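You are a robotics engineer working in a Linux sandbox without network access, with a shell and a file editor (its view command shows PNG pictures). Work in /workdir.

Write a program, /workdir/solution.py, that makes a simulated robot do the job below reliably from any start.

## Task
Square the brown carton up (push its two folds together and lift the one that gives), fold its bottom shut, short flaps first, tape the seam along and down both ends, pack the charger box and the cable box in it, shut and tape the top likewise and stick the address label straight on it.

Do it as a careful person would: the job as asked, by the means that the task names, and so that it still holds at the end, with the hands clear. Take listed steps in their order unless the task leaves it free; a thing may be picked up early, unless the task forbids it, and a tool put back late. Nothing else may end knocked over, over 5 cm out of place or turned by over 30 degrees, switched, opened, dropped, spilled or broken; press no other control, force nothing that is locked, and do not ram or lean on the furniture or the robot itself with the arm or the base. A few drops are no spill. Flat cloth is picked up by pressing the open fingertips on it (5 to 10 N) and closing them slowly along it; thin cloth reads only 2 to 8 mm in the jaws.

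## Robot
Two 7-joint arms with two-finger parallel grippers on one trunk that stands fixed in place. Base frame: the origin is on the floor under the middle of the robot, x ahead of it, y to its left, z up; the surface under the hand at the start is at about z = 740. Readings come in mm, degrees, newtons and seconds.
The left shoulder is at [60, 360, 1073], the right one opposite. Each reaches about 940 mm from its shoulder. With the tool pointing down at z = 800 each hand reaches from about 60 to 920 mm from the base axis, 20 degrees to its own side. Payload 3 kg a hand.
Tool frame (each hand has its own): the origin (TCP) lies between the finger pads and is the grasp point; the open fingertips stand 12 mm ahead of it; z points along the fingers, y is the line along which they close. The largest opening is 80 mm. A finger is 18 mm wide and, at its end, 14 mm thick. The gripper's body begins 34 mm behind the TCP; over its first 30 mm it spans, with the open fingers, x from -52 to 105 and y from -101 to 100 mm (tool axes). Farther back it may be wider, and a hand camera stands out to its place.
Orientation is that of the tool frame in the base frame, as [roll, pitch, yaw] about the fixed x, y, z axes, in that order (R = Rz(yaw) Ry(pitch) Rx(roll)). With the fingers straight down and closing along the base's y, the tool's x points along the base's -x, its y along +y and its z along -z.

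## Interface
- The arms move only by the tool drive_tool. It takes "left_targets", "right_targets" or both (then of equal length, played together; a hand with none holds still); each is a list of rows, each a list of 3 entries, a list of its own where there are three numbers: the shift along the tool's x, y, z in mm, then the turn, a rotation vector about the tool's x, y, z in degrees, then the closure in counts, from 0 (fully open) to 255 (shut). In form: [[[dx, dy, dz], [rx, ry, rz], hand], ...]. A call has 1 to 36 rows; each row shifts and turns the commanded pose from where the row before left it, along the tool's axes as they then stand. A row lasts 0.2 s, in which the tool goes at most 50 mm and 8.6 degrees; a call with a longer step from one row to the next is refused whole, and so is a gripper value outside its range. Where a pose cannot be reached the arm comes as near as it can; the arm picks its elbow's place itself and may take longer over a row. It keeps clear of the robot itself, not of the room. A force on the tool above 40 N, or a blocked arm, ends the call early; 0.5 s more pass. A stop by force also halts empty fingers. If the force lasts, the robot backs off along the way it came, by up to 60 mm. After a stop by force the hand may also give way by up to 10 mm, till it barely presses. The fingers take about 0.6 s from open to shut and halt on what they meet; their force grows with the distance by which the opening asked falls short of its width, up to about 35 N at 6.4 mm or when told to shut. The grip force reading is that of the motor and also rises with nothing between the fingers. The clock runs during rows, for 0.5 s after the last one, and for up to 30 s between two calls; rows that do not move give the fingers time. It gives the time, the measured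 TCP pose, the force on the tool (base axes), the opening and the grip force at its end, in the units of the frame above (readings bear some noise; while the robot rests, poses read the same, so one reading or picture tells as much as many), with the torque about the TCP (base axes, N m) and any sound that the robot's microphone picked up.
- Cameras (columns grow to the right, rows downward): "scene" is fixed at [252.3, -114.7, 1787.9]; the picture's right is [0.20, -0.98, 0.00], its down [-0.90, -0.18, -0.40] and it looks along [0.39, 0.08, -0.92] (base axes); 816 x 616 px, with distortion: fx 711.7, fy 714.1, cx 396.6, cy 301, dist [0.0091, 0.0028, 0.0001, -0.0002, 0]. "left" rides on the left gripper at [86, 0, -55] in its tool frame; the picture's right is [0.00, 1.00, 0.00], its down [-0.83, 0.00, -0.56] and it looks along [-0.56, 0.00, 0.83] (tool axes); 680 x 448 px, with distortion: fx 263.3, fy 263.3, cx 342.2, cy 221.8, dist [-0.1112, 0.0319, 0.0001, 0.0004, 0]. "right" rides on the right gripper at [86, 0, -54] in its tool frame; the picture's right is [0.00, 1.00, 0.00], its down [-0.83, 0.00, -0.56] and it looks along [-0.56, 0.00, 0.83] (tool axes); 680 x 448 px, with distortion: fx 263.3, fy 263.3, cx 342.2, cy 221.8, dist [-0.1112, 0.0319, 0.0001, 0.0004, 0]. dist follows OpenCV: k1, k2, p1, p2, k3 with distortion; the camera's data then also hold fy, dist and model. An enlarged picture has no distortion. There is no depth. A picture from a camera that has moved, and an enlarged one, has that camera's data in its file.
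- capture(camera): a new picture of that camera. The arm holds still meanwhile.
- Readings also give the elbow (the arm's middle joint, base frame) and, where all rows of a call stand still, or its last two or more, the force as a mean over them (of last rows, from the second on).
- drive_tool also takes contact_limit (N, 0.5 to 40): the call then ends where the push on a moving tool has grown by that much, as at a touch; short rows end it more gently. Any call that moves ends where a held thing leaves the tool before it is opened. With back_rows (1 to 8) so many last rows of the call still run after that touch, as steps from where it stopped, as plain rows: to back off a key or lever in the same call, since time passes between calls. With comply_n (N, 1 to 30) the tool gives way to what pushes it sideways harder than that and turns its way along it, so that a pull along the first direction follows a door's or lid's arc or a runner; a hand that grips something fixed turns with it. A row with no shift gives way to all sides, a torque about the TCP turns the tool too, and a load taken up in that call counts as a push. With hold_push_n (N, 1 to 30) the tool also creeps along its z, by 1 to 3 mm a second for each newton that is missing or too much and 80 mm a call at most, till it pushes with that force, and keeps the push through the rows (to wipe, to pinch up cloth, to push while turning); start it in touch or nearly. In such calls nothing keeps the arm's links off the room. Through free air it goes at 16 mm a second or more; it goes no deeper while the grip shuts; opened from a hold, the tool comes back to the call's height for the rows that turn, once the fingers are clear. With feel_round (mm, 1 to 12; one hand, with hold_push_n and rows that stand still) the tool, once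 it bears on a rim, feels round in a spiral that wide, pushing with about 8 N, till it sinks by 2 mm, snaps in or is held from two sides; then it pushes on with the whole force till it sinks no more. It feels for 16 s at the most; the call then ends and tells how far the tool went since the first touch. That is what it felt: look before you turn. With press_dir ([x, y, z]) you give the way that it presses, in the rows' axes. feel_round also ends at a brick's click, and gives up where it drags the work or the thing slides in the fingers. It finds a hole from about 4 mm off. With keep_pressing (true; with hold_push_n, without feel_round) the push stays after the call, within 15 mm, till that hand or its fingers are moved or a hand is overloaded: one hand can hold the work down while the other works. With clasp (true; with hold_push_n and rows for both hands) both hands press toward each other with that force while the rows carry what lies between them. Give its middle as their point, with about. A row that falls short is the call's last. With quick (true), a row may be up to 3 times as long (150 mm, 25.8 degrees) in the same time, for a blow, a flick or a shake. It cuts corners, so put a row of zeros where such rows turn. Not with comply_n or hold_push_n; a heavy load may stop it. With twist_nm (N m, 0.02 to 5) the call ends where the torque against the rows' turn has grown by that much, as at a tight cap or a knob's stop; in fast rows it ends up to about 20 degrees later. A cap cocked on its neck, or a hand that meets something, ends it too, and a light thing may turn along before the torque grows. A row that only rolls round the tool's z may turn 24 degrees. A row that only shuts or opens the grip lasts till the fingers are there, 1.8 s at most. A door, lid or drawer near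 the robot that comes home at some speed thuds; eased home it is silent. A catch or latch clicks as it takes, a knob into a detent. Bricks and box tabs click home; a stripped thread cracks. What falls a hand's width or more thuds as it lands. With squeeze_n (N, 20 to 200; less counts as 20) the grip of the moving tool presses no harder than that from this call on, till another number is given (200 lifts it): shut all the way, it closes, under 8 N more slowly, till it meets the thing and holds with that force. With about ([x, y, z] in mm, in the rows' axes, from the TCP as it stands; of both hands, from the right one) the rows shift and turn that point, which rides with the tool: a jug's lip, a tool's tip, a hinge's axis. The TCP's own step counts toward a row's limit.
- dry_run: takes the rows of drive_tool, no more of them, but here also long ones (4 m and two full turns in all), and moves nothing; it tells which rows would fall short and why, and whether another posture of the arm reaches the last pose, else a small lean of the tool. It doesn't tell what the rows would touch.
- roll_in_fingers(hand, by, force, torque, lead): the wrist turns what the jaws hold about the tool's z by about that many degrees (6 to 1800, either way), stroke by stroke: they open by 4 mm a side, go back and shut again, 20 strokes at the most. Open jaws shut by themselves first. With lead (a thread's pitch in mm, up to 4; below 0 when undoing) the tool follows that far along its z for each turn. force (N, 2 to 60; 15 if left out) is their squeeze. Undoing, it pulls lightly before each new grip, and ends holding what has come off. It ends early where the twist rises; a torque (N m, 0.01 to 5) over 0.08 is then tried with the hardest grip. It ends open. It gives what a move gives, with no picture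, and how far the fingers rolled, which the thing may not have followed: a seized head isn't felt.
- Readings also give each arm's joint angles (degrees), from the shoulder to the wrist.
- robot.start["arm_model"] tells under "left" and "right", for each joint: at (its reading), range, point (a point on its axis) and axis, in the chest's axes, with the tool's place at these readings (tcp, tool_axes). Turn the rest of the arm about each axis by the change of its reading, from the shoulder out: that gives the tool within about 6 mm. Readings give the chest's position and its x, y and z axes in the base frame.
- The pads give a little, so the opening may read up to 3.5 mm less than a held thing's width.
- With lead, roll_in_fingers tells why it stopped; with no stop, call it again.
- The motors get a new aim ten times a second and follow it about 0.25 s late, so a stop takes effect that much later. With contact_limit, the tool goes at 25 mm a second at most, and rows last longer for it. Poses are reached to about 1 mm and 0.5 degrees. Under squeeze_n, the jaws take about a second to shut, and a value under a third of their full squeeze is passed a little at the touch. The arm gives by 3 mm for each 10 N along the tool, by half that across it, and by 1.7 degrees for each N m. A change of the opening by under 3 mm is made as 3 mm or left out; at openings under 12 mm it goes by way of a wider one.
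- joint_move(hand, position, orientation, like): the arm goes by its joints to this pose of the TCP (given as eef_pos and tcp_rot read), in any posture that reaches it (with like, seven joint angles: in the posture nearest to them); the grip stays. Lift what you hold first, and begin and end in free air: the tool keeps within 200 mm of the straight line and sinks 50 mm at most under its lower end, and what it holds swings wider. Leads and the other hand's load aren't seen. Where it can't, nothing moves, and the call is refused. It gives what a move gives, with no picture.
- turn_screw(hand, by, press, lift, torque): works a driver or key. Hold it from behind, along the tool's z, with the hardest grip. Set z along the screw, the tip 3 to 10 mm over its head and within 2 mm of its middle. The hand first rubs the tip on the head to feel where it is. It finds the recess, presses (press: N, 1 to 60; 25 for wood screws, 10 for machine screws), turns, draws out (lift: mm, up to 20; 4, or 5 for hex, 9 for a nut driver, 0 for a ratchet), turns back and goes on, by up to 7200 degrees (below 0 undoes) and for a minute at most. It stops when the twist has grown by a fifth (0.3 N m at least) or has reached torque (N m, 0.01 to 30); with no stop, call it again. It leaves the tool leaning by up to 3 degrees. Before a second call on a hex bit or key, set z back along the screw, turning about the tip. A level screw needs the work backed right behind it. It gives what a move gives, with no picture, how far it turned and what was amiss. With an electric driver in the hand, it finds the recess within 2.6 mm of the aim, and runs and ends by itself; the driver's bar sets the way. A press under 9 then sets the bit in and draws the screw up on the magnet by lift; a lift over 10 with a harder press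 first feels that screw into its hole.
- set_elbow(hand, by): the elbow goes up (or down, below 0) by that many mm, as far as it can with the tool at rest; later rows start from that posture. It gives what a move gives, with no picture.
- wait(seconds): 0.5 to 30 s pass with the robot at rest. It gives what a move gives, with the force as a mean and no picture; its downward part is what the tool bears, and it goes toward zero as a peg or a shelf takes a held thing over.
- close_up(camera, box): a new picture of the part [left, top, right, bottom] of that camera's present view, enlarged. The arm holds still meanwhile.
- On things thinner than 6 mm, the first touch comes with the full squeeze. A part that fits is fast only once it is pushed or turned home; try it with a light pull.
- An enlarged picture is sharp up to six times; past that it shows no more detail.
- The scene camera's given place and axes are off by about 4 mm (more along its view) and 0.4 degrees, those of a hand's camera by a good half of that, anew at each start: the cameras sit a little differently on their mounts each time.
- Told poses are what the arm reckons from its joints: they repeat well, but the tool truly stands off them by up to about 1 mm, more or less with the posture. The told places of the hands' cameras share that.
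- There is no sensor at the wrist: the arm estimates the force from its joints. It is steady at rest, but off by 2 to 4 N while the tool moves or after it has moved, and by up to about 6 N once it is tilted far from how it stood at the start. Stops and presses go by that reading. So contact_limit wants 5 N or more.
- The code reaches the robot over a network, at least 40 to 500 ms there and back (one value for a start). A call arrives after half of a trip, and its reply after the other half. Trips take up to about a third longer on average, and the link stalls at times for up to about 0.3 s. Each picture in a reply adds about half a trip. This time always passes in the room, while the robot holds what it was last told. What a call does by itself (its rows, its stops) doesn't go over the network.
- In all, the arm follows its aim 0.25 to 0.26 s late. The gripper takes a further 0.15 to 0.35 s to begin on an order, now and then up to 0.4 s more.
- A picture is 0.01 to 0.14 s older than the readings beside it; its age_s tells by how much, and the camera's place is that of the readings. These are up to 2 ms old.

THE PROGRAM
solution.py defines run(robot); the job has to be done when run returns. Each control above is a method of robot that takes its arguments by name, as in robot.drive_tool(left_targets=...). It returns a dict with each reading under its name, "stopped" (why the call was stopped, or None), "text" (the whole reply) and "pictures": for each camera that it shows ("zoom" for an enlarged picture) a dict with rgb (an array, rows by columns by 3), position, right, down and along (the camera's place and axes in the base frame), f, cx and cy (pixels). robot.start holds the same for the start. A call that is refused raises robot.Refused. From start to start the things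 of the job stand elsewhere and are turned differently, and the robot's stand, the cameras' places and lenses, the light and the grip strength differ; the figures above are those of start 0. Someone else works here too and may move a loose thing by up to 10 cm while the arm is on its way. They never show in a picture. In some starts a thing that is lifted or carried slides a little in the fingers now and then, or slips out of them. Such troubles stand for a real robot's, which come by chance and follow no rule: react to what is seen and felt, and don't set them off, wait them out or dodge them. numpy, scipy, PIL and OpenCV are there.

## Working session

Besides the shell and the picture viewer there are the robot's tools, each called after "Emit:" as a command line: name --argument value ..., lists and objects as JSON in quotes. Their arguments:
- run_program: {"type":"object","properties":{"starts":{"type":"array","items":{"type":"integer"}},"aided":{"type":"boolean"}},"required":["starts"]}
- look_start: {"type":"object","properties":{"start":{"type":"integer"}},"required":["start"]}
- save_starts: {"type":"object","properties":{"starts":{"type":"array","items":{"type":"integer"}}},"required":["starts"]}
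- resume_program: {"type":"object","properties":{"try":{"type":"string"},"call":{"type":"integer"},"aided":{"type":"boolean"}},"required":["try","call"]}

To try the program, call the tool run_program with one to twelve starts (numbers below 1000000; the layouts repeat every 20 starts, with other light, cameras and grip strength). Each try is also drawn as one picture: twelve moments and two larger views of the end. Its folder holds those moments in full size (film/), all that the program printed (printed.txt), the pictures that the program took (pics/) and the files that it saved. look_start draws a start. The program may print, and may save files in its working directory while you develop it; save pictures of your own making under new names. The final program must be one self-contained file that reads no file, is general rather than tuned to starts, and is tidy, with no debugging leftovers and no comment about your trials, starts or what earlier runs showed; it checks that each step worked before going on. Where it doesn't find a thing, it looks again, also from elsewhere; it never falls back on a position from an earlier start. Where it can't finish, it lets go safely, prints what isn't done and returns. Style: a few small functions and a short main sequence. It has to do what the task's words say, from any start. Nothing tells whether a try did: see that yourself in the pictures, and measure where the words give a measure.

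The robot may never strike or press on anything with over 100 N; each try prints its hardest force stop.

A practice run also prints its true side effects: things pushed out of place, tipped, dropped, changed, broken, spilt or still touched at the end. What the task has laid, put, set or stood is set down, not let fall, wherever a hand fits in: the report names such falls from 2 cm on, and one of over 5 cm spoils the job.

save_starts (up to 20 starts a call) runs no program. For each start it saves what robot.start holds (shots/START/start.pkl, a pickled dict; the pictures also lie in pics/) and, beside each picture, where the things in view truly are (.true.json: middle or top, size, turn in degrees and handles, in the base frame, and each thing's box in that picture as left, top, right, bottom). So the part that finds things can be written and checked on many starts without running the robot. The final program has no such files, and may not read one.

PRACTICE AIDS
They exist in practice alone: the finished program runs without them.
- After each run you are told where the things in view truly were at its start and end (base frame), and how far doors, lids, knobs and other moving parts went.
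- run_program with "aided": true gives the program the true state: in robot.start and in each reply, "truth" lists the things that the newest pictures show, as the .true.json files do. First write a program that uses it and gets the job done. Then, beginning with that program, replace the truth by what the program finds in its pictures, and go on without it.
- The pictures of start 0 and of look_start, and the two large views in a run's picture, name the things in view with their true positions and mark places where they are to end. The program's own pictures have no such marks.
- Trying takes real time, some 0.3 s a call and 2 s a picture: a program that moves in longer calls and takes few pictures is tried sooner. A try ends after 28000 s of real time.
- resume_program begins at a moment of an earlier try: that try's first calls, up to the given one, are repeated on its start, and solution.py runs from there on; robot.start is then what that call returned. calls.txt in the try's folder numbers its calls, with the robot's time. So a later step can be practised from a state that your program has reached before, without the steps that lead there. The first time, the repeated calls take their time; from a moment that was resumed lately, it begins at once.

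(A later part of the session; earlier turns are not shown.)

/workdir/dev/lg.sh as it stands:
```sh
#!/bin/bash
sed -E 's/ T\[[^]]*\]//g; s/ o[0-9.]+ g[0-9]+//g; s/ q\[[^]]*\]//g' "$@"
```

```bash
cd /workdir/runs; for s in 129 115; do awk '/FELL/,0' 059_start$s/log.txt | grep -E "^@|truth" | head -9 | cut -c1-70 | tr '\n' '|'; echo; done; awk '/== 10/,0' 059_start131/log.txt | grep -vE "truth red" | sed -n '1,3p;13,62p' | ../dev/lg.sh | cut -c1-140
```

```text
@143 t366 r gun NONE|@145 t370 l open 523,-30,-9,45,115 iou 0.96|   truth red tape gun [810.0, -131.0, 815.0] 165.0 {'tilt': 90}|   truth brown carton [502.0, 161.0, 859.0] 172.0 {'tilt': 89}|@155 t394 l open 490,88,-9,50,129 iou 0.96|@158 t400 r gun 657,-123,175,90 iou 0.15|@160 t404 r gun 944,-128,178,0 iou 0.80|@162 t408 r gun 808,-126,167,90 iou 0.21|@164 t411 r gun 886,-241,-137,90 iou 0.11|
@144 t319 r gun NONE|@146 t323 l open 526,-46,-9,48,113 iou 0.95|   truth red tape gun [832.0, -129.0, 815.0] 167.0 {'tilt': 90}|   truth brown carton [504.0, 168.0, 859.0] 171.0 {'tilt': 89}|   truth brown carton [503.0, 165.0, 861.0] 172.0 {'tilt': 90}|@156 t345 l open 488,87,-8,49,131 iou 0.96|@159 t349 r gun 934,-160,-20,0 iou 0.89|@161 t354 r gun 841,-123,175,90 iou 0.15|@163 t357 r gun 1082,-248,-53,90 iou 0.19|
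== 10 shutting and taping the bottom @498
#499 t1097 look:1242 L[432,86,1272] F[0,1,0]
@500 t1097 l open 489,86,-8,54,140 iou 0.96
   truth brown carton [535.0, 41.0, 861.0] 172.0 {'tilt': 90}
#508 t1116 slide_carton:1051 R[431,-379,1119] F[4,0,2]
#509 t1118 look:1242 L[464,-30,1272] F[-1,0,1]
@510 t1118 l open 522,-30,-8,53,157 iou 0.96
#511 t1123 fold_long_flaps:902 L[481,67,1073] F[2,-1,1] R[454,-112,1072] F[3,-3,1]
#512 t1125 fold_long_flaps:903 L[481,67,973] F[0,0,1] R[454,-112,972] F[2,-1,2]
#513 t1128 fold_long_flaps:904 L[472,3,929] F[0,-2,5] R[460,-62,928] F[1,0,7]
#514 t1131 fold_long_flaps:905 L[467,-24,927] F[-2,-3,14] R[460,-62,927] F[1,-1,10]
#515 t1132 fold_long_flaps:907 R[446,-165,1058] F[2,2,3]
#516 t1134 bear_down:650 L[467,-25,927] F[-3,0,20]
  bear left -> 2.21
#517 t1137 fold_long_flaps:909 R[431,-380,1120] F[4,-2,2]
#518 t1139 look:1242 R[629,-609,1072] F[3,-1,2]
@519 t1139 r gun 687,-605,-6,0 iou 0.95
#520 t1141 grip_gun:926 R[645,-615,918] F[2,1,1]
  match gun -> 0.94
#522 t1143 grip_gun:929 R[644,-615,818] F[3,-1,3]
#523 t1146 grip_gun:929 R[645,-615,768] F[1,0,0]
  lower right -> 0.0
#524 t1149 grip_gun:931 R[645,-615,768] F[0,-1,0]
#526 t1152 raise_gun:953 R[503,-426,769] F[3,-2,-1]
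#527 t1157 raise_gun:955 R[550,-522,900] F[1,0,-2]
  sag -> -0.47
  bear left -> 0.0
#529 t1164 lay_tape:1084 L[468,-24,927] F[-3,-1,19] R[759,-61,1022] F[0,-1,-3]
#530 t1168 lay_tape:1086 L[468,-24,927] F[-3,-1,20] R[741,-60,1056] F[7,1,-1] heard: rip, rip
#531 t1172 lay_tape:1089 L[468,-24,927] F[-2,-2,18] R[652,-47,1126] F[0,1,0]
#532 t1174 lay_tape:1091 L[468,-24,927] F[-2,-2,18] R[653,-47,1114] F[0,-1,2]
#533 t1175 bear_down:650 R[653,-47,1112] F[0,-2,2]
#534 t1176 bear_down:650 R[652,-47,1110] F[1,-1,6] heard: rip
#535 t1177 bear_down:650 R[652,-47,1110] F[1,-2,10]
#536 t1178 bear_down:650 R[653,-47,1110] F[1,-2,12]
  bear right -> 8.82
#537 t1180 lay_tape:1093 L[469,-24,927] F[-1,-1,18] R[611,-41,1110] F[2,0,12] heard: rip
#538 t1184 lay_tape:1094 L[522,27,927] F[-1,-2,14] R[611,-41,1109] F[2,0,12]
#539 t1185 bear_down:650 L[521,27,927] F[-1,-2,17]
#540 t1186 bear_down:650 L[522,27,927] F[-1,-2,23]
  bear left -> 4.2
#541 t1190 lay_tape:1095 L[522,28,925] F[-1,-2,19] R[470,-21,1109] F[3,1,13] heard: rip
   truth brown carton [537.0, 52.0, 858.0] 172.0 {'tilt': 89}
#542 t1195 lay_tape:1096 L[522,28,925] F[0,-2,18] R[292,3,1053] F[0,2,3]
#543 t1198 lay_tape:1097 L[562,-35,927] F[1,-2,12] R[292,3,1053] F[-1,3,2] heard: snap, rip
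   truth brown carton [536.0, 44.0, 860.0] 172.0 {'tilt': 90}
#544 t1200 bear_down:650 L[563,-35,927] F[0,-1,18]
#545 t1201 bear_down:650 L[564,-35,926] F[-1,-1,20]
  bear left -> 4.7
#546 t1204 lay_tape:1098 L[564,-35,926] F[0,-1,20] R[265,7,1015] F[1,2,0]
#547 t1206 lay_tape:1099 L[564,-35,926] F[1,-2,19] R[274,5,986] F[-5,0,-1] heard: rip, rip
   truth brown carton [543.0, 39.0, 860.0] 174.0 {'tilt': 90}
#548 t1209 lay_tape:1100 L[564,-35,926] F[0,-2,19] R[331,-2,1028] F[2,2,0] heard: snap
```

```bash
cd /workdir/runs; for s in 131 127; do grep -B3 "gaps -> 6" 059_start$s/log.txt | head -4 | cut -c1-30| tr '\n' ' '; done; echo; grep -E "^@" 059_start129/log.txt | sed -n '/@158/,/@175/p' | tr '\n' '|'; awk '/== 10/,0' 059_start127/log.txt | awk '/sag -> -0.48/,/gaps/' | grep -vE "truth red" | ../dev/lg.sh | cut -c1-130 | head -28
```

```text
@560 t1237 l shut 533,-34,-7 i #561 t1240 tape_gaps:551 L[402 #563 t1245 tape_gaps:551 L[664   gaps -> 6 @621 t1364 l shut 523,-29,-8 i #622 t1366 tape_gaps:551 L[394 #624 t1372 tape_gaps:551 L[653   gaps -> 6 
@158 t400 r gun 657,-123,175,90 iou 0.15|@160 t404 r gun 944,-128,178,0 iou 0.80|@162 t408 r gun 808,-126,167,90 iou 0.21|@164 t411 r gun 886,-241,-137,90 iou 0.11|@171 t423 r gun NONE|@173 t427 l open 490,88,-9,50,135 iou 0.96|@176 t434 r gun 658,-124,175,90 iou 0.16|@178 t438 r gun 943,-127,-180,0 iou 0.80|@180 t441 r gun 808,-126,167,90 iou 0.21|@182 t444 r gun 886,-241,-137,90 iou 0.11|@189 t457 r gun NONE|@191 t461 l open 490,88,-9,51,148 iou 0.96|@194 t468 r gun 658,-122,175,90 iou 0.16|@196 t472 r gun 945,-135,169,0 iou 0.78|@198 t476 r gun 807,-125,168,90 iou 0.21|@200 t480 r gun 886,-241,-137,90 iou 0.11|@207 t493 r gun NONE|@209 t497 l open 490,88,-9,51,164 iou 0.96|@212 t505 r gun 659,-124,175,90 iou 0.16|@214 t509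 r gun 943,-127,180,0 iou 0.79|@216 t513 r gun 808,-126,167,90 iou 0.21|@218 t516 r gun 886,-241,-137,90 iou 0.11|@225 t528 r gun NONE|@227 t533 l open 490,88,-9,50,159 iou 0.96|@230 t540 r gun 658,-122,175,90 iou 0.15|@232 t545 r gun 945,-136,166,0 iou 0.79|@234 t549 r gun 807,-125,169,90 iou 0.20|@236 t553 r gun 886,-241,-137,90 iou 0.11|  sag -> -0.48
  bear left -> 0.0
#592 t1294 lay_tape:1084 L[466,-24,926] F[-4,-1,20] R[759,-65,1022] F[1,5,-3]
#593 t1297 lay_tape:1086 L[466,-24,926] F[-5,-1,21] R[741,-64,1057] F[5,4,-4] heard: rip, rip
#594 t1302 lay_tape:1089 L[467,-24,926] F[-4,-1,20] R[652,-50,1127] F[-2,6,-4]
#595 t1303 lay_tape:1091 L[467,-24,926] F[-4,-1,20] R[652,-50,1115] F[-2,5,-3]
#596 t1304 bear_down:650 R[652,-49,1112] F[-1,6,-2]
#597 t1306 bear_down:650 R[653,-50,1111] F[-1,5,4] heard: rip
#598 t1307 bear_down:650 R[653,-50,1111] F[-1,5,6]
  bear right -> 7.59
#599 t1309 lay_tape:1093 L[468,-24,927] F[-1,-1,19] R[610,-43,1111] F[3,4,8] heard: rip
#600 t1312 lay_tape:1094 L[521,27,927] F[-1,-2,13] R[610,-43,1111] F[1,6,8]
#601 t1314 bear_down:650 L[521,28,927] F[-2,-2,18]
#602 t1315 bear_down:650 L[522,28,927] F[-2,-2,23]
   truth brown carton [536.0, 41.0, 861.0] 172.0 {'tilt': 90}
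  bear left -> 4.06
#603 t1319 lay_tape:1095 L[521,28,925] F[-2,-2,20] R[470,-23,1110] F[2,5,4] heard: rip, snap
   truth brown carton [537.0, 50.0, 859.0] 172.0 {'tilt': 89}
#604 t1324 lay_tape:1096 L[522,28,925] F[-2,-2,18] R[292,4,1054] F[0,6,-1]
#605 t1327 lay_tape:1097 L[562,-35,927] F[-1,-2,11] R[292,4,1054] F[-1,5,-2] heard: rip
   truth brown carton [537.0, 44.0, 861.0] 172.0 {'tilt': 90}
#606 t1328 bear_down:650 L[563,-35,926] F[-1,-2,16]
#607 t1329 bear_down:650 L[562,-35,926] F[-1,-2,21]
  bear left -> 5.26
#608 t1332 lay_tape:1098 L[563,-35,926] F[-1,-2,21] R[265,7,1017] F[-1,4,-4]
#609 t1335 lay_tape:1099 L[562,-35,926] F[-1,-2,21] R[273,7,988] F[-8,6,-2] heard: rip
#610 t1338 lay_tape:1100 L[562,-35,926] F[-1,-2,22] R[331,-2,1029] F[-2,6,-4] heard: snap
#611 t1342 lay_tape:1101 L[563,-35,926] F[-1,-2,21] R[488,-328,973] F[-1,6,-3]
```

```bash
cd /workdir/dev; wc -l p/*.py; cat build.sh res.sh
```

```text
  277 p/1_base.py
  280 p/2_see.py
   58 p/2_truth.py
  616 p/3_steps.py
   46 p/4_main.py
   69 p/5_dev.py
    0 p/6_peek.py
   69 p/7_all.py
   50 p/x1.py
   50 p/x1_keep.py
   20 p/x2.py
   42 p/x3.py
 1577 total
#!/bin/bash
# build.sh [main file] [dev file]
cd /workdir/dev/p
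cat 5_dev.py 6_peek.py > 7_all.py
cat 1_base.py 2_see.py 3_steps.py ${1:-4_main.py} ${2-7_all.py} > /workdir/solution.py
python -m py_compile /workdir/solution.py && wc -l /workdir/solution.py
#!/bin/bash
# res.sh TRYNUMBER CALL [STOP]
/workdir/dev/build.sh
f=$(ls /workdir/runs/$1*/state_$(printf %03d $2).pkl)
echo "BASE, STOP, STATE = $2, ${3:-99}, '$(base64 -w0 $f)'" >> /workdir/solution.py
```

```bash
cd /workdir/dev; cat p/1_base.py
```

```text
"""Squares up, tapes, packs, shuts and labels the brown carton.

Lengths are in mm, angles in degrees, forces in N, all in the base frame.
A pose is a pair (position of the TCP, rotation matrix of the tool).
"""
import itertools
from contextlib import suppress

import cv2
import numpy as np
from scipy.optimize import minimize
from scipy.spatial.transform import Rotation

X, Y, Z = np.eye(3)
HANDS = {'left': 1, 'right': -1}
TABLE = 740.0
DOWN = np.diag([-1.0, 1.0, -1.0])
HOME = {'left': np.array([430.0, 330.0, 1120.0]), 'right': np.array([430.0, -380.0, 1120.0])}
EASY_POSTURE = [0, -30, 0, 145, 0, 65, 0]

# The carton: half its inner length and width, its card, its flaps, and how far the
# hinges of the long and the short flaps lie from the middle of the walls.
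HALF_LENGTH, HALF_WIDTH, CARD, FLAP = 100.0, 70.0, 3.0, 71.0
LONG_HINGE, SHORT_HINGE = 50.5, 47.0
BOTTOM_UP, TOP_UP = LONG_HINGE + FLAP - 0.7, LONG_HINGE + CARD  # height of the walls' middle
BOXES = {'charger': (85.0, 52.0, 36.0), 'cable': (100.0, 48.0, 26.0)}
GUN_GRIP, GUN_NOSE = (-44.0, -16.0, 27.0), (147.0, -61.0, 0.0)  # in the frame of the lying gun
ON_EDGE = (90,)  # the shape of a gun that has fallen and stands on its roll
CAMERA = np.array([86.0, 0.0, -55.0])  # in the tool frame
ROLLER, ROLLER_RADIUS = np.array([-186.0, -35.5, 0.0]), 11.0  # in the tool frame
LABEL_LENGTH, LABEL_WIDTH, LABEL_TAB, FEEDER_HEIGHT = 114.0, 76.0, 37.0, 75.0


class Hitch(Exception):
    """A step did not go as it should."""


class OutOfReach(Hitch):
    """A hand fell well short of its pose."""


# ---------------------------------------------------------------- geometry

def sin(angle):
    return np.sin(np.radians(angle))


def cos(angle):
    return np.cos(np.radians(angle))


def wrap(angle, period=360):
    return (angle + period / 2) % period - period / 2


def heading(angle):
    return np.array([cos(angle), sin(angle), 0.0])


def spin(axis, angle):
    return Rotation.from_rotvec(np.asarray(axis) * angle, degrees=True).as_matrix()


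def turn_between(start, end):
    return Rotation.from_matrix(start.T @ end).as_rotvec(degrees=True)


def tool_pose(point, fingers, camera, at=(0, 0, 0)):
    """The pose with the tool's z and x along the given ways and its point `at` on `point`."""
    side = np.cross(fingers, camera)
    side /= np.linalg.norm(side)
    axes = np.column_stack([np.cross(side, fingers), side, fingers])
    return point - axes @ at, axes


def shifted(pose, by):
    return pose[0] + by, pose[1]


def reach(hand, point):
    """How far a point lies from a shoulder, seen from above."""
    return np.hypot(point[0] - 60, point[1] - 360 * HANDS[hand])


def lean_and_roll(hand, axes):
    """Splits a tool's turn from DOWN into a lean and a roll (camera inward is positive)."""
    across = np.cross(-Z, axes[:, 2])
    size = np.linalg.norm(across)
    lean = across / max(size, 1e-9) * np.degrees(np.arctan2(size, -axes[2, 2]))
    camera = spin(lean, -1) @ axes[:, 0]
    return lean, np.degrees(np.arctan2(-HANDS[hand] * camera[1], -camera[0]))


class Place:
    """Where a thing stands on the table: u is its long way, v points to the left of that.

    `shape` holds angles: a tube's corner, an open carton's long and short flaps, or how far
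    a small thing has tipped over about its long way.
    """

    def __init__(self, x, y, yaw, *shape):
        self.x, self.y, self.yaw, self.shape = x, y, yaw, shape
        self.u, self.v = heading(yaw), heading(yaw + 90)

    def at(self, along=0.0, across=0.0, up=0.0):
        return np.array([self.x, self.y, TABLE + up]) + along * self.u + across * self.v

    def distance(self, other):
        return np.hypot(self.x - other.x, self.y - other.y)

    def is_at(self, other, mm, degrees):
        return self.distance(other) < mm and abs(wrap(self.yaw - other.yaw)) < degrees

    def tipped(self):
        return self.shape[0] > 0

    def shaped(self, *shape):
        return Place(self.x, self.y, self.yaw, *shape)

    def turned(self, by):
        return Place(self.x, self.y, self.yaw + by, *self.shape)

    def facing(self, yaw):
        """The same place of a thing with like ends, with u the way that is nearer to yaw."""
        return self.turned(yaw - self.yaw + wrap(self.yaw - yaw, 180))


# Where the work is done: in easy reach of both arms, in front of the things at the back.
FLAT_STATION = Place(468, -110, -103)
FLAP_STATION = Place(505, -40, 80)
TAPE_STATION = Place(522, -30, -8)
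LABEL_STATION = Place(490, -130, 0)
SIDING = Place(490, 90, -8)
GUN_STATION = Place(545, -410, 0, 0)
PARKING = (Place(425, 245, 180), Place(550, 245, 180))
CLEAR_OF_FEEDER = -38 * X  # the left hand sticks out toward the label feeder as it turns the carton
HOLD = -55.0  # where along the seam the left hand holds the flaps down
ASIDE = 22.0  # how far to the side of the seam the label's middle goes


# ---------------------------------------------------------------- arms

class Arms:
    """Drives both hands along poses and keeps the last readings."""

    def __init__(self, robot):
        self.robot, self.reply, self.heard = robot, robot.start, ''
        self.aim = {hand: self.pose(hand) for hand in HANDS}
        self.gap = {hand: 80.0 for hand in HANDS}
        self.camera_offset = {hand: np.zeros(3) for hand in HANDS}
        self.put_back = {}  # for each hand: how to set down what it took last

    def pose(self, hand):
        axes = Rotation.from_euler('xyz', self.reply[hand + '_tcp_rot'], degrees=True)
        return np.array(self.reply[hand + '_eef_pos']), axes.as_matrix()

    def opening(self, hand):
        return self.reply[hand + '_opening']

    def lift(self, hand):
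        """The upward force on a hand."""
        return self.reply[hand + '_force'][2]

    def holds(self, hand):
        return self.gap[hand] == 0 and self.opening(hand) > 12

    def move(self, left=None, right=None, step=45.0, turn=8.0, rest=0, gap=None, **options):
        """Goes through a pose or a list of poses for each hand named, the hands in step."""
        paths = {hand: [self.aim[hand]] + (path if isinstance(path, list) else [path])
                 for hand, path in zip(HANDS, (left, right)) if path}
        rows = {hand: [] for hand in paths}
        for leg in range(1, max(map(len, paths.values()))):
            ends = {hand: (path + path[-1:] * leg)[leg - 1:leg + 1] for hand, path in paths.items()}
            count = int(np.ceil(max(max(np.linalg.norm(b[0] - a[0]) / step,
                                        np.linalg.norm(turn_between(a[1], b[1])) / turn, 0.5)
                                    for a, b in ends.values())))
            for hand, (a, b) in ends.items():
                rows[hand] += [(a[0] + (b[0] - a[0]) * part, a[1] @ spin(turn_between(a[1], b[1]), part))
                               for part in np.arange(1, count + 1) / count]
        for hand in rows:
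            rows[hand] += rows[hand][-1:] * rest
            self.gap[hand] = self.gap[hand] if gap is None else gap
        for first in range(0, len(rows[hand]), 36):
            self.drive({hand: poses[first:first + 36] for hand, poses in rows.items()}, dict(options))

    def drive(self, rows, order):
        """One call of drive_tool."""
        for hand, poses in rows.items():
            closure = int(round(255 * (1 - self.gap[hand] / 80)))
            order[hand + '_targets'] = [
                [(a[1].T @ (b[0] - a[0])).tolist(), turn_between(a[1], b[1]).tolist(), closure]
                for a, b in zip([self.aim[hand]] + poses, poses)]
        self.reply = self.robot.drive_tool(**order)
        self.aim.update({hand: poses[-1] for hand, poses in rows.items()})
        lines = self.reply['text'].split('\n')
        self.heard += ' '.join(line for line in lines if line.startswith('heard'))
        if self.reply['stopped']:
            self.aim = {hand: self.pose(hand) for hand in HANDS}
            raise Hitch(self.reply['stopped'])
        for hand in rows:
            if any(line.startswith(hand) and 'short by' in line for line in lines):
                wanted, self.aim[hand] = self.aim[hand], self.pose(hand)
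                if (np.linalg.norm(wanted[0] - self.aim[hand][0]) > 12
                        or np.linalg.norm(turn_between(wanted[1], self.aim[hand][1])) > 10):
                    raise OutOfReach(f'the {hand} hand cannot reach')

    def fly(self, gap=None, step=45.0, **goals):
        """Goes through free air, each wrist rolling the way round that its joint allows."""
        ends, count = {}, 1
        for hand, (point, axes) in goals.items():
            lean, roll = lean_and_roll(hand, self.aim[hand][1])
            joint = self.reply[hand + '_joint angles'][6]
            start = np.r_[self.aim[hand][0], lean, joint + wrap(roll - joint)]
            lean, roll = lean_and_roll(hand, axes)
            way = np.r_[point, lean, wrap(roll + 55) - 55] - start
            ends[hand] = start, way
            count = max(count, np.linalg.norm(way[:3]) / step, np.linalg.norm(way[3:]) / 7.9)
        parts = np.linspace(0, 1, int(np.ceil(count)) + 1)[1:, None]
        self.move(gap=gap, **{
            hand: [(s[:3], spin(s[3:6], 1) @ spin(Z, HANDS[hand] * s[6]) @ DOWN) for s in start + parts * way]
            for hand, (start, way) in ends.items()})

    def both(self, pairs, **how):
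        """Moves through a list of (left pose, right pose)."""
        self.move(left=[pair[0] for pair in pairs], right=[pair[1] for pair in pairs], **how)

    def jaws(self, hand, gap, **options):
        self.move(gap=gap, rest=4, **{hand: self.aim[hand]}, **options)

    def lower(self, hand, pose, slowly=45.0):
        """Comes down on a pose, the last part by feel. Tells how far above it the hand met something."""
        self.move(step=30, rest=1, **{hand: shifted(pose, slowly * Z)})
        try:
            self.move(contact_limit=10, step=5, **{hand: pose})
        except Hitch as stop:
            if 'as was asked' not in str(stop):
                raise
            self.aim[hand] = shifted(pose, (self.aim[hand][0][2] - pose[0][2]) * Z)
        return self.aim[hand][0][2] - pose[0][2]

    def home(self, *hands):
        """Draws the hands back, and resets an arm that is off its aim or whose joints have crept."""
        self.fly(**{hand: (HOME[hand], DOWN) for hand in hands or HANDS})
        for hand in hands or HANDS:
            if (np.abs(np.subtract(self.reply[hand + '_joint angles'], EASY_POSTURE)).max() > 50
                    or np.linalg.norm(self.pose(hand)[0] - HOME[hand]) > 2.5):
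                self.reply = self.robot.joint_move(hand=hand, position=HOME[hand].tolist(),
                                                   orientation=[180, 0, 180], like=EASY_POSTURE)
                self.aim[hand] = HOME[hand], DOWN

    def withdraw(self):
        """Backs the hands off whatever they touch, sets down what they hold and draws them back."""
        self.reply = self.robot.wait(seconds=1)
        for hand in ('right', 'left'):
            for action in (self.back_off, self.set_down, self.let_go, self.home):
                with suppress(Hitch, self.robot.Refused):
                    action(hand)

    def back_off(self, hand):
        point, axes = self.aim[hand]
        if self.opening(hand) < 12:
            self.jaws(hand, 20)
        point = point + 10 * Z - (25 * axes[:, 2] if axes[2, 2] > -0.45 else 0)
        self.move(step=20, **{hand: [(point, axes), (np.maximum(point, [0, -np.inf, TABLE + 280]), axes)]})

    def set_down(self, hand):
        if self.holds(hand):
            self.put_back[hand]()

    def let_go(self, hand):
        """What could not be put back is lowered where it is, till it touches something."""
        if self.holds(hand):
            point, axes = self.aim[hand]
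            while point[2] > TABLE + 25 and self.lower(hand, (point := point - 20 * Z, axes), 20) < 1:
                pass
            self.jaws(hand, 80)
            self.back_off(hand)
```

```bash
cd /workdir/dev; cat p/2_see.py
```

```text
# ---------------------------------------------------------------- seeing

FINGER_ROW = 282  # below this row a hand's camera sees its own fingers
# For each kind of thing: its colour, the height to aim at, the distance and slant to look from.
KINDS = {'flat': ('card', 8, 470, 19), 'tube': ('card', 90, 470, 36), 'open': ('card', 50, 440, 19),
         'shut': ('card', 40, 400, 19), 'gun': ('red', 40, 370, 19), 'label': ('white', 75, 240, 19),
         'charger': ('blue', 25, 280, 19), 'cable': ('orange', 20, 280, 19)}
SHAPES = {'tube': [(90,), (50,), (10,)], 'gun': [(0,), (180,)], 'charger': [(0,), (90,)], 'cable': [(0,), (90,)]}


def block(along, across, up):
    return np.array(list(itertools.product(along, across, up)), float)


def box_size(name, box):
    length, width, height = BOXES[name]
    return (length, height, width) if box.tipped() else (length, width, height)


def outline(kind, place, middle):
    """The convex parts of a thing, each as its corners (along, across, up)."""
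    length, width, span, shape = HALF_LENGTH + CARD, HALF_WIDTH + CARD, LONG_HINGE + FLAP, place.shape
    if kind == 'flat':
        return [block((-170, 170), (-span + 1, span - 1), (0, 8))]
    if kind == 'tube':
        base = block((-length, length), (-span + 1, span - 1), [0])
        return [np.r_[base, base + [2 * HALF_WIDTH * cos(shape[0]), 0, 2 * width * sin(shape[0])]]]
    if kind == 'shut':
        return [block((-length, length), (-width, width), (0, middle + TOP_UP))]
    if kind == 'open':
        parts = [block((-length, length), (-width, width), (0, middle + SHORT_HINGE))]
        for angle, out, half, side, up in ((shape[0], Y, HALF_WIDTH, X * (HALF_LENGTH - CARD), LONG_HINGE),
                                           (shape[1], X, HALF_LENGTH, Y * (HALF_WIDTH - CARD), SHORT_HINGE)):
            parts += [np.array([on_flap(way * half + (middle + up) * Z + end * side, way, angle, radius, off)
                                for end, radius, off in block((-1, 1), (0, FLAP), (0, CARD))])
                      for way in (out, -out)]
        return parts
    if kind == 'gun':
        ring = np.array([heading(angle) for angle in range(0, 360, 12)])
        handle = ring[:, [2, 0, 1]] * [0, 11.3, 18] + [0, -16, 29]
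        hub = 35.5 * ring + [36, 8.5, 53]
        if place.tipped():  # mirrored, and half hidden by the side plate
            return [part * [1, -1, 1] for part in (np.r_[handle - [149, 0, 5], handle - 39 * X], hub[hub[:, 1] > 22])]
        return [np.r_[handle - 152 * X, handle - 26 * X], hub]
    if kind == 'label':
        return [block((-LABEL_LENGTH / 2, LABEL_LENGTH / 2), (-LABEL_WIDTH / 2, LABEL_WIDTH / 2),
                      [middle + FEEDER_HEIGHT])]
    length, width, height = box_size(kind, place)
    return [block((-length / 2, length / 2), (-width / 2, width / 2), (middle, middle + height))]


class View:
    """A picture from a hand's camera, freed of distortion, with its colours told from the table's."""

    def __init__(self, picture, offset=0.0):
        self.lens = np.array([[picture['f'], 0, picture['cx']], [0, picture['fy'], picture['cy']], [0, 0, 1]])
        self.eye = picture['position'] + offset
        self.axes = np.column_stack([picture['right'], picture['down'], picture['along']])
        rgb = cv2.undistort(picture['rgb'], self.lens, picture['dist'])[:FINGER_ROW]
        r, g, b = cv2.split(np.log(cv2.GaussianBlur(rgb.astype(np.float32), (0, 0), 0.7) + 4))
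        table = b - r >= min(0.2, np.percentile(b - r, 90))
        red, blue, light = (tone - np.median(tone[table]) for tone in (r - g, b - g, g))
        self.light, self.red = light, red
        self.masks = {'card': (blue < -0.42) & (red < 0.76),
                      'red': (red > 0.62) & (red + 0.8 * blue > 0.42),
                      'orange': (red > 0.6) & (red + 0.8 * blue < 0.42),
                      'blue': blue - red > 0.3,
                      'white': (light > 0.3) & (blue < -0.08) & (blue > -0.4)}

    def pixels(self, points):
        seen = (points - self.eye) @ self.axes @ self.lens.T
        return seen[..., :2] / np.maximum(seen[..., 2:], 1)

    def point(self, pixel, up):
        ray = self.axes @ np.linalg.solve(self.lens, [*pixel, 1])
        return self.eye + ray * (TABLE + up - self.eye[2]) / ray[2]

    def draw(self, place, parts):
        canvas = np.zeros(self.light.shape, np.uint8)
        for part in parts:
            corners = self.pixels(place.at() + part @ np.array([place.u, place.v, Z]))
            hull = cv2.convexHull(np.round(16 * corners).astype(np.int32))
            cv2.fillConvexPoly(canvas, hull, 255, cv2.LINE_AA, 4)
        return canvas

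    def sample(self, image, points):
        spots = self.pixels(points).astype(np.float32)
        return cv2.remap(image, spots, None, cv2.INTER_LINEAR, borderMode=cv2.BORDER_REPLICATE)

    def blobs(self, colour, join=True):
        """The largest patches of a colour, their holes filled; the gun's two red ones are joined."""
        mask = self.masks[colour].astype(np.uint8)
        solid = cv2.morphologyEx(mask, cv2.MORPH_OPEN, np.ones((3, 3)))
        if colour in ('blue', 'orange'):
            solid = mask & cv2.dilate(solid, np.ones((11, 11)))
        if colour == 'card':
            solid = cv2.dilate(solid, cv2.getStructuringElement(cv2.MORPH_CROSS, (3, 3)))
        mask = cv2.morphologyEx(solid, cv2.MORPH_CLOSE, np.ones((5, 5)))
        contours = cv2.findContours(mask, cv2.RETR_EXTERNAL, cv2.CHAIN_APPROX_SIMPLE)[0]
        contours = sorted((c for c in contours if cv2.contourArea(c) > 150), key=cv2.contourArea, reverse=True)[:6]
        if colour in ('blue', 'orange', 'white'):
            contours = [cv2.convexHull(contour) for contour in contours]
        blobs = [cv2.drawContours(np.zeros_like(mask), [contour], -1, 255, cv2.FILLED) for contour in contours]
        return [blobs[0] | blobs[1]] if colour == 'red' and join and len(blobs) > 1 else blobs

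    def centre(self, patch, up):
        sums = cv2.moments(patch)
        return self.point(np.array([sums['m10'], sums['m01']]) / max(sums['m00'], 1), up)[:2]

    def match(self, kind, place, middle=0.0):
        """How well, from 0 to 1, the thing's outline at this place covers a patch of its colour."""
        drawn = self.draw(place, outline(kind, place, middle)) > 127
        return max(((drawn & (blob > 0)).sum() / (drawn | (blob > 0)).sum() for blob in self.blobs(KINDS[kind][0])),
                   default=0)

    def has_inside(self, name, box, carton, floor):
        """Whether a good part of a box shows within the walls of the open carton."""
        length, width, height = box_size(name, box)
        inside, lid = (self.draw(carton, [block((-a, a), (-b, b), [floor + height])]) > 127
                       for a, b in ((HALF_LENGTH, HALF_WIDTH), (width / 2, length / 2)))
        return any((inside & (blob > 0)).sum() > 0.6 * lid.sum() for blob in self.blobs(KINDS[name][0]))

    def find(self, kind, guess=Place(0, 0, 0), middle=0.0):
        """The place where the thing's outline best covers a patch of its colour, or None."""
        colour, up = KINDS[kind][:2]
        period = 360 if kind == 'gun' else 180

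        def drawn(numbers):
            return self.draw(Place(*numbers), outline(kind, Place(*numbers), middle))

        def misfit(numbers, blob):
            difference = cv2.blur(cv2.subtract(drawn(numbers), blob, dtype=cv2.CV_32F), (7, 7))
            return cv2.norm(difference, cv2.NORM_L2SQR) / cv2.norm(blob, cv2.NORM_L2SQR)

        def centred(spot, *angles):
            numbers = np.r_[spot, angles]
            for _ in range(3):
                numbers[:2] += np.clip(spot - self.centre(drawn(numbers), up + middle), -80, 80)
            return numbers

        def refined(numbers, blob, sizes):
            free, fixed = np.split(numbers, [5 if colour == 'card' else 3])
            for size in sizes:
                free = minimize(lambda trial: misfit(np.r_[trial, fixed], blob), free, method='Nelder-Mead', options={
                    'initial_simplex': free + size * np.eye(len(free) + 1, len(free)),
                    'xatol': size / 20, 'fatol': 1, 'maxfev': 200}).x
            return misfit(np.r_[free, fixed], blob), (*free, *fixed)

        fits, blobs = [], self.blobs(colour)
        if colour in ('white', 'orange'):  # a piece of floor or tape may look right where the picture cuts it
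            blobs = [blob for blob in blobs if blob.sum() == blob[1:-1, 1:-1].sum()]
        for blob, shape in itertools.product(blobs, SHAPES.get(kind, [guess.shape])):
            spot = self.centre(blob, up + middle)
            starts = [centred(spot, guess.yaw + wrap(turn, period), *shape) for turn in range(0, period, 12)]
            costs = [misfit(start, blob) for start in starts]
            fits += [(*refined(starts[i], blob, (20, 6)), blob) for i in {0, np.argmin(costs)} if costs[i] < 1]
        least, numbers, blob = min(fits, key=lambda fit: fit[0], default=(1, (), None))
        if least > 0.3:
            return None
        if colour == 'card':  # the tape roll may adjoin the patch
            blob = blob & cv2.dilate(drawn(numbers), np.ones((19, 19)))
        least, numbers = refined(numbers, blob, (4, 2))
        if least > 0.1:
            return None
        return self.by_slits(Place(*numbers)) if kind == 'flat' else Place(*numbers)

    def gun_on_edge(self):
        """The place of the roll of a gun that does not lie flat, u pointing away from the handle, or None."""
        for handle in [self.centre(blob, 35) for blob in self.blobs('red', join=False)[:1]]:
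            ways = [self.centre(blob, 95) - handle for blob in self.blobs('orange')]
            for x, y in [way for way in ways if np.hypot(*way) < 200][:1]:
                return Place(*(handle + np.array([x, y]) * 125 / np.hypot(x, y)), np.degrees(np.arctan2(y, x)), *ON_EDGE)
        return None

    def by_slits(self, flat):
        """Turns the flat carton's u to the fold that gives: the dark slits between the flaps lie off the other way."""
        def light(slit):
            points = block(np.arange(-8, 9) + slit, np.r_[-112:-58:3, 60:114:3], [8]) @ [flat.u, flat.v, Z]
            return self.sample(self.light, (flat.at() + points).reshape(17, -1, 3)).mean(axis=1)

        return Place(flat.x, flat.y, flat.yaw + (0 if np.ptp(light(-30)) > np.ptp(light(30)) else 180))


def view_pose(hand, point, distance, slant=19, side=0):
    """A pose from which the hand's camera sees the point: from the robot, or turned to its own side."""
    lean = max(slant - 19, np.interp(reach(hand, point), [620, 820], [0, 18]))
    ahead = heading(-HANDS[hand] * side)
    eye = point + distance * (Z * cos(lean + 19) - ahead * sin(lean + 19))
    return tool_pose(eye, ahead * sin(lean) - Z * cos(lean), -ahead, CAMERA)


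def snap(arms, hand):
    picture = arms.robot.capture(camera=hand)['pictures'][hand]
    return View(picture, arms.pose(hand)[1] @ arms.camera_offset[hand])


def look(arms, hand, kind, guess, middle=0.0, farther=0.0, side=0):
    _, up, distance, slant = KINDS[kind]
    with suppress(OutOfReach):
        arms.fly(**{hand: view_pose(hand, guess.at(up=up + middle), distance + farther, slant, side)})
    view = snap(arms, hand)
    return view.find(kind, guess, middle) or (view.gun_on_edge() if kind == 'gun' else None)


def locate(arms, hand, kind, guess, middle=0.0):
    """Finds a thing from close above; if it is not where it was, looks from farther off and from elsewhere."""
    farther = max(540 - KINDS[kind][2], 100)
    wider = [(guess, farther, 0), (guess, farther, 70)]
    wider += [(Place(x, y * HANDS[hand], guess.yaw, *guess.shape), farther, 0)
              for x, y in ((480, 300), (700, 300), (580, 0))]
    for _ in range(4):
        found = look(arms, hand, kind, guess, middle)
        close = found and found.distance(guess) < 45
        while wider and not found:
            spot, farther, side = wider.pop(0)
            found = look(arms, hand, kind, spot, middle, farther, side)
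        if not found:
            break
        guess = found
        if close:
            return guess
    raise Hitch(f'nothing of the kind "{kind}" is to be seen')


def confirm(arms, hand, kind, place, middle=0.0):
    """Makes sure, with the hand already over it, that a thing has not been moved meanwhile."""
    if snap(arms, hand).match(kind, place, middle) < 0.6:
        raise Hitch(f'the "{kind}" thing is no longer where it was')


def survey(arms, seen):
    """Finds all five things roughly, with both hands' cameras."""
    found = {}
    for x, left, right in ((640, 110, -400), (740, 220, -300), (520, 30, -480)):
        arms.fly(left=view_pose('left', np.array([x, left, TABLE]), 540),
                 right=view_pose('right', np.array([x, right, TABLE]), 540))
        views = {hand: snap(arms, hand) for hand in HANDS}
        for kind in ('flat', 'gun', 'label', 'charger', 'cable'):
            for hand in ('right', 'left') if kind in ('flat', 'gun') else HANDS:
                found[kind] = found.get(kind) or views[hand].find(kind)
        if all(found.values()):
            seen.update(found, carton=found['flat'], label=found['label'].facing(0))
            return arms.home('right')
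    raise Hitch('not found: ' + ', '.join(kind for kind in found if not found[kind]))


def calibrate(arms, hand, flat):
    """Learns how the camera sits on its mount: its error turns with the hand, the carton stays."""
    places, turns = [], []
    for side in (100, 0):
        places.append(look(arms, hand, 'flat', flat, side=side))
        turns.append(arms.pose(hand)[1][:2, :2])
    if all(places):
        offset = np.linalg.solve(turns[0] - turns[1], (places[1].at() - places[0].at())[:2])
        if np.linalg.norm(offset) < 10:
            arms.camera_offset[hand][:2] += offset


def handle_angle(arms):
    """How far the held gun's handle has swung up toward the camera, judged by how wide it looks."""
    picture = arms.robot.capture(camera='right')['pictures']['right']
    band = picture['rgb'][70:90, int(picture['cx'])::-1].astype(float)  # the half with the table behind it
    half = np.cumprod(band[..., 0] > 1.5 * band[..., 1:].max(axis=2), axis=1).sum(axis=1).mean()
    return np.degrees(np.arctan(0.64 - 0.145 * picture['f'] / max(half, 1)))


def tape_gaps(arms, carton, middle):
    """Looks from both ends, and counts the spots on the seam and the end walls that show no tape."""
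    top, end, gaps = middle + TOP_UP, HALF_LENGTH + CARD, 0
    for way in (-1, 1):
        eye = carton.at(way * (end + 115), 0, top + 170)
        arms.fly(left=tool_pose(eye, -Z, way * X, CAMERA))
        view = snap(arms, 'left')
        spots = [(along, top) for along in range(5, 96, 15)] + [(end, top - down) for down in (16, 24, 32)]
        left, strip, right = view.sample(view.red, np.array(
            [[carton.at(way * along, across, up) for along, up in spots] for across in (48, 0, -48)]))
        gaps += np.sum(strip - (left + right) / 2 < 0.09)
    return gaps
```

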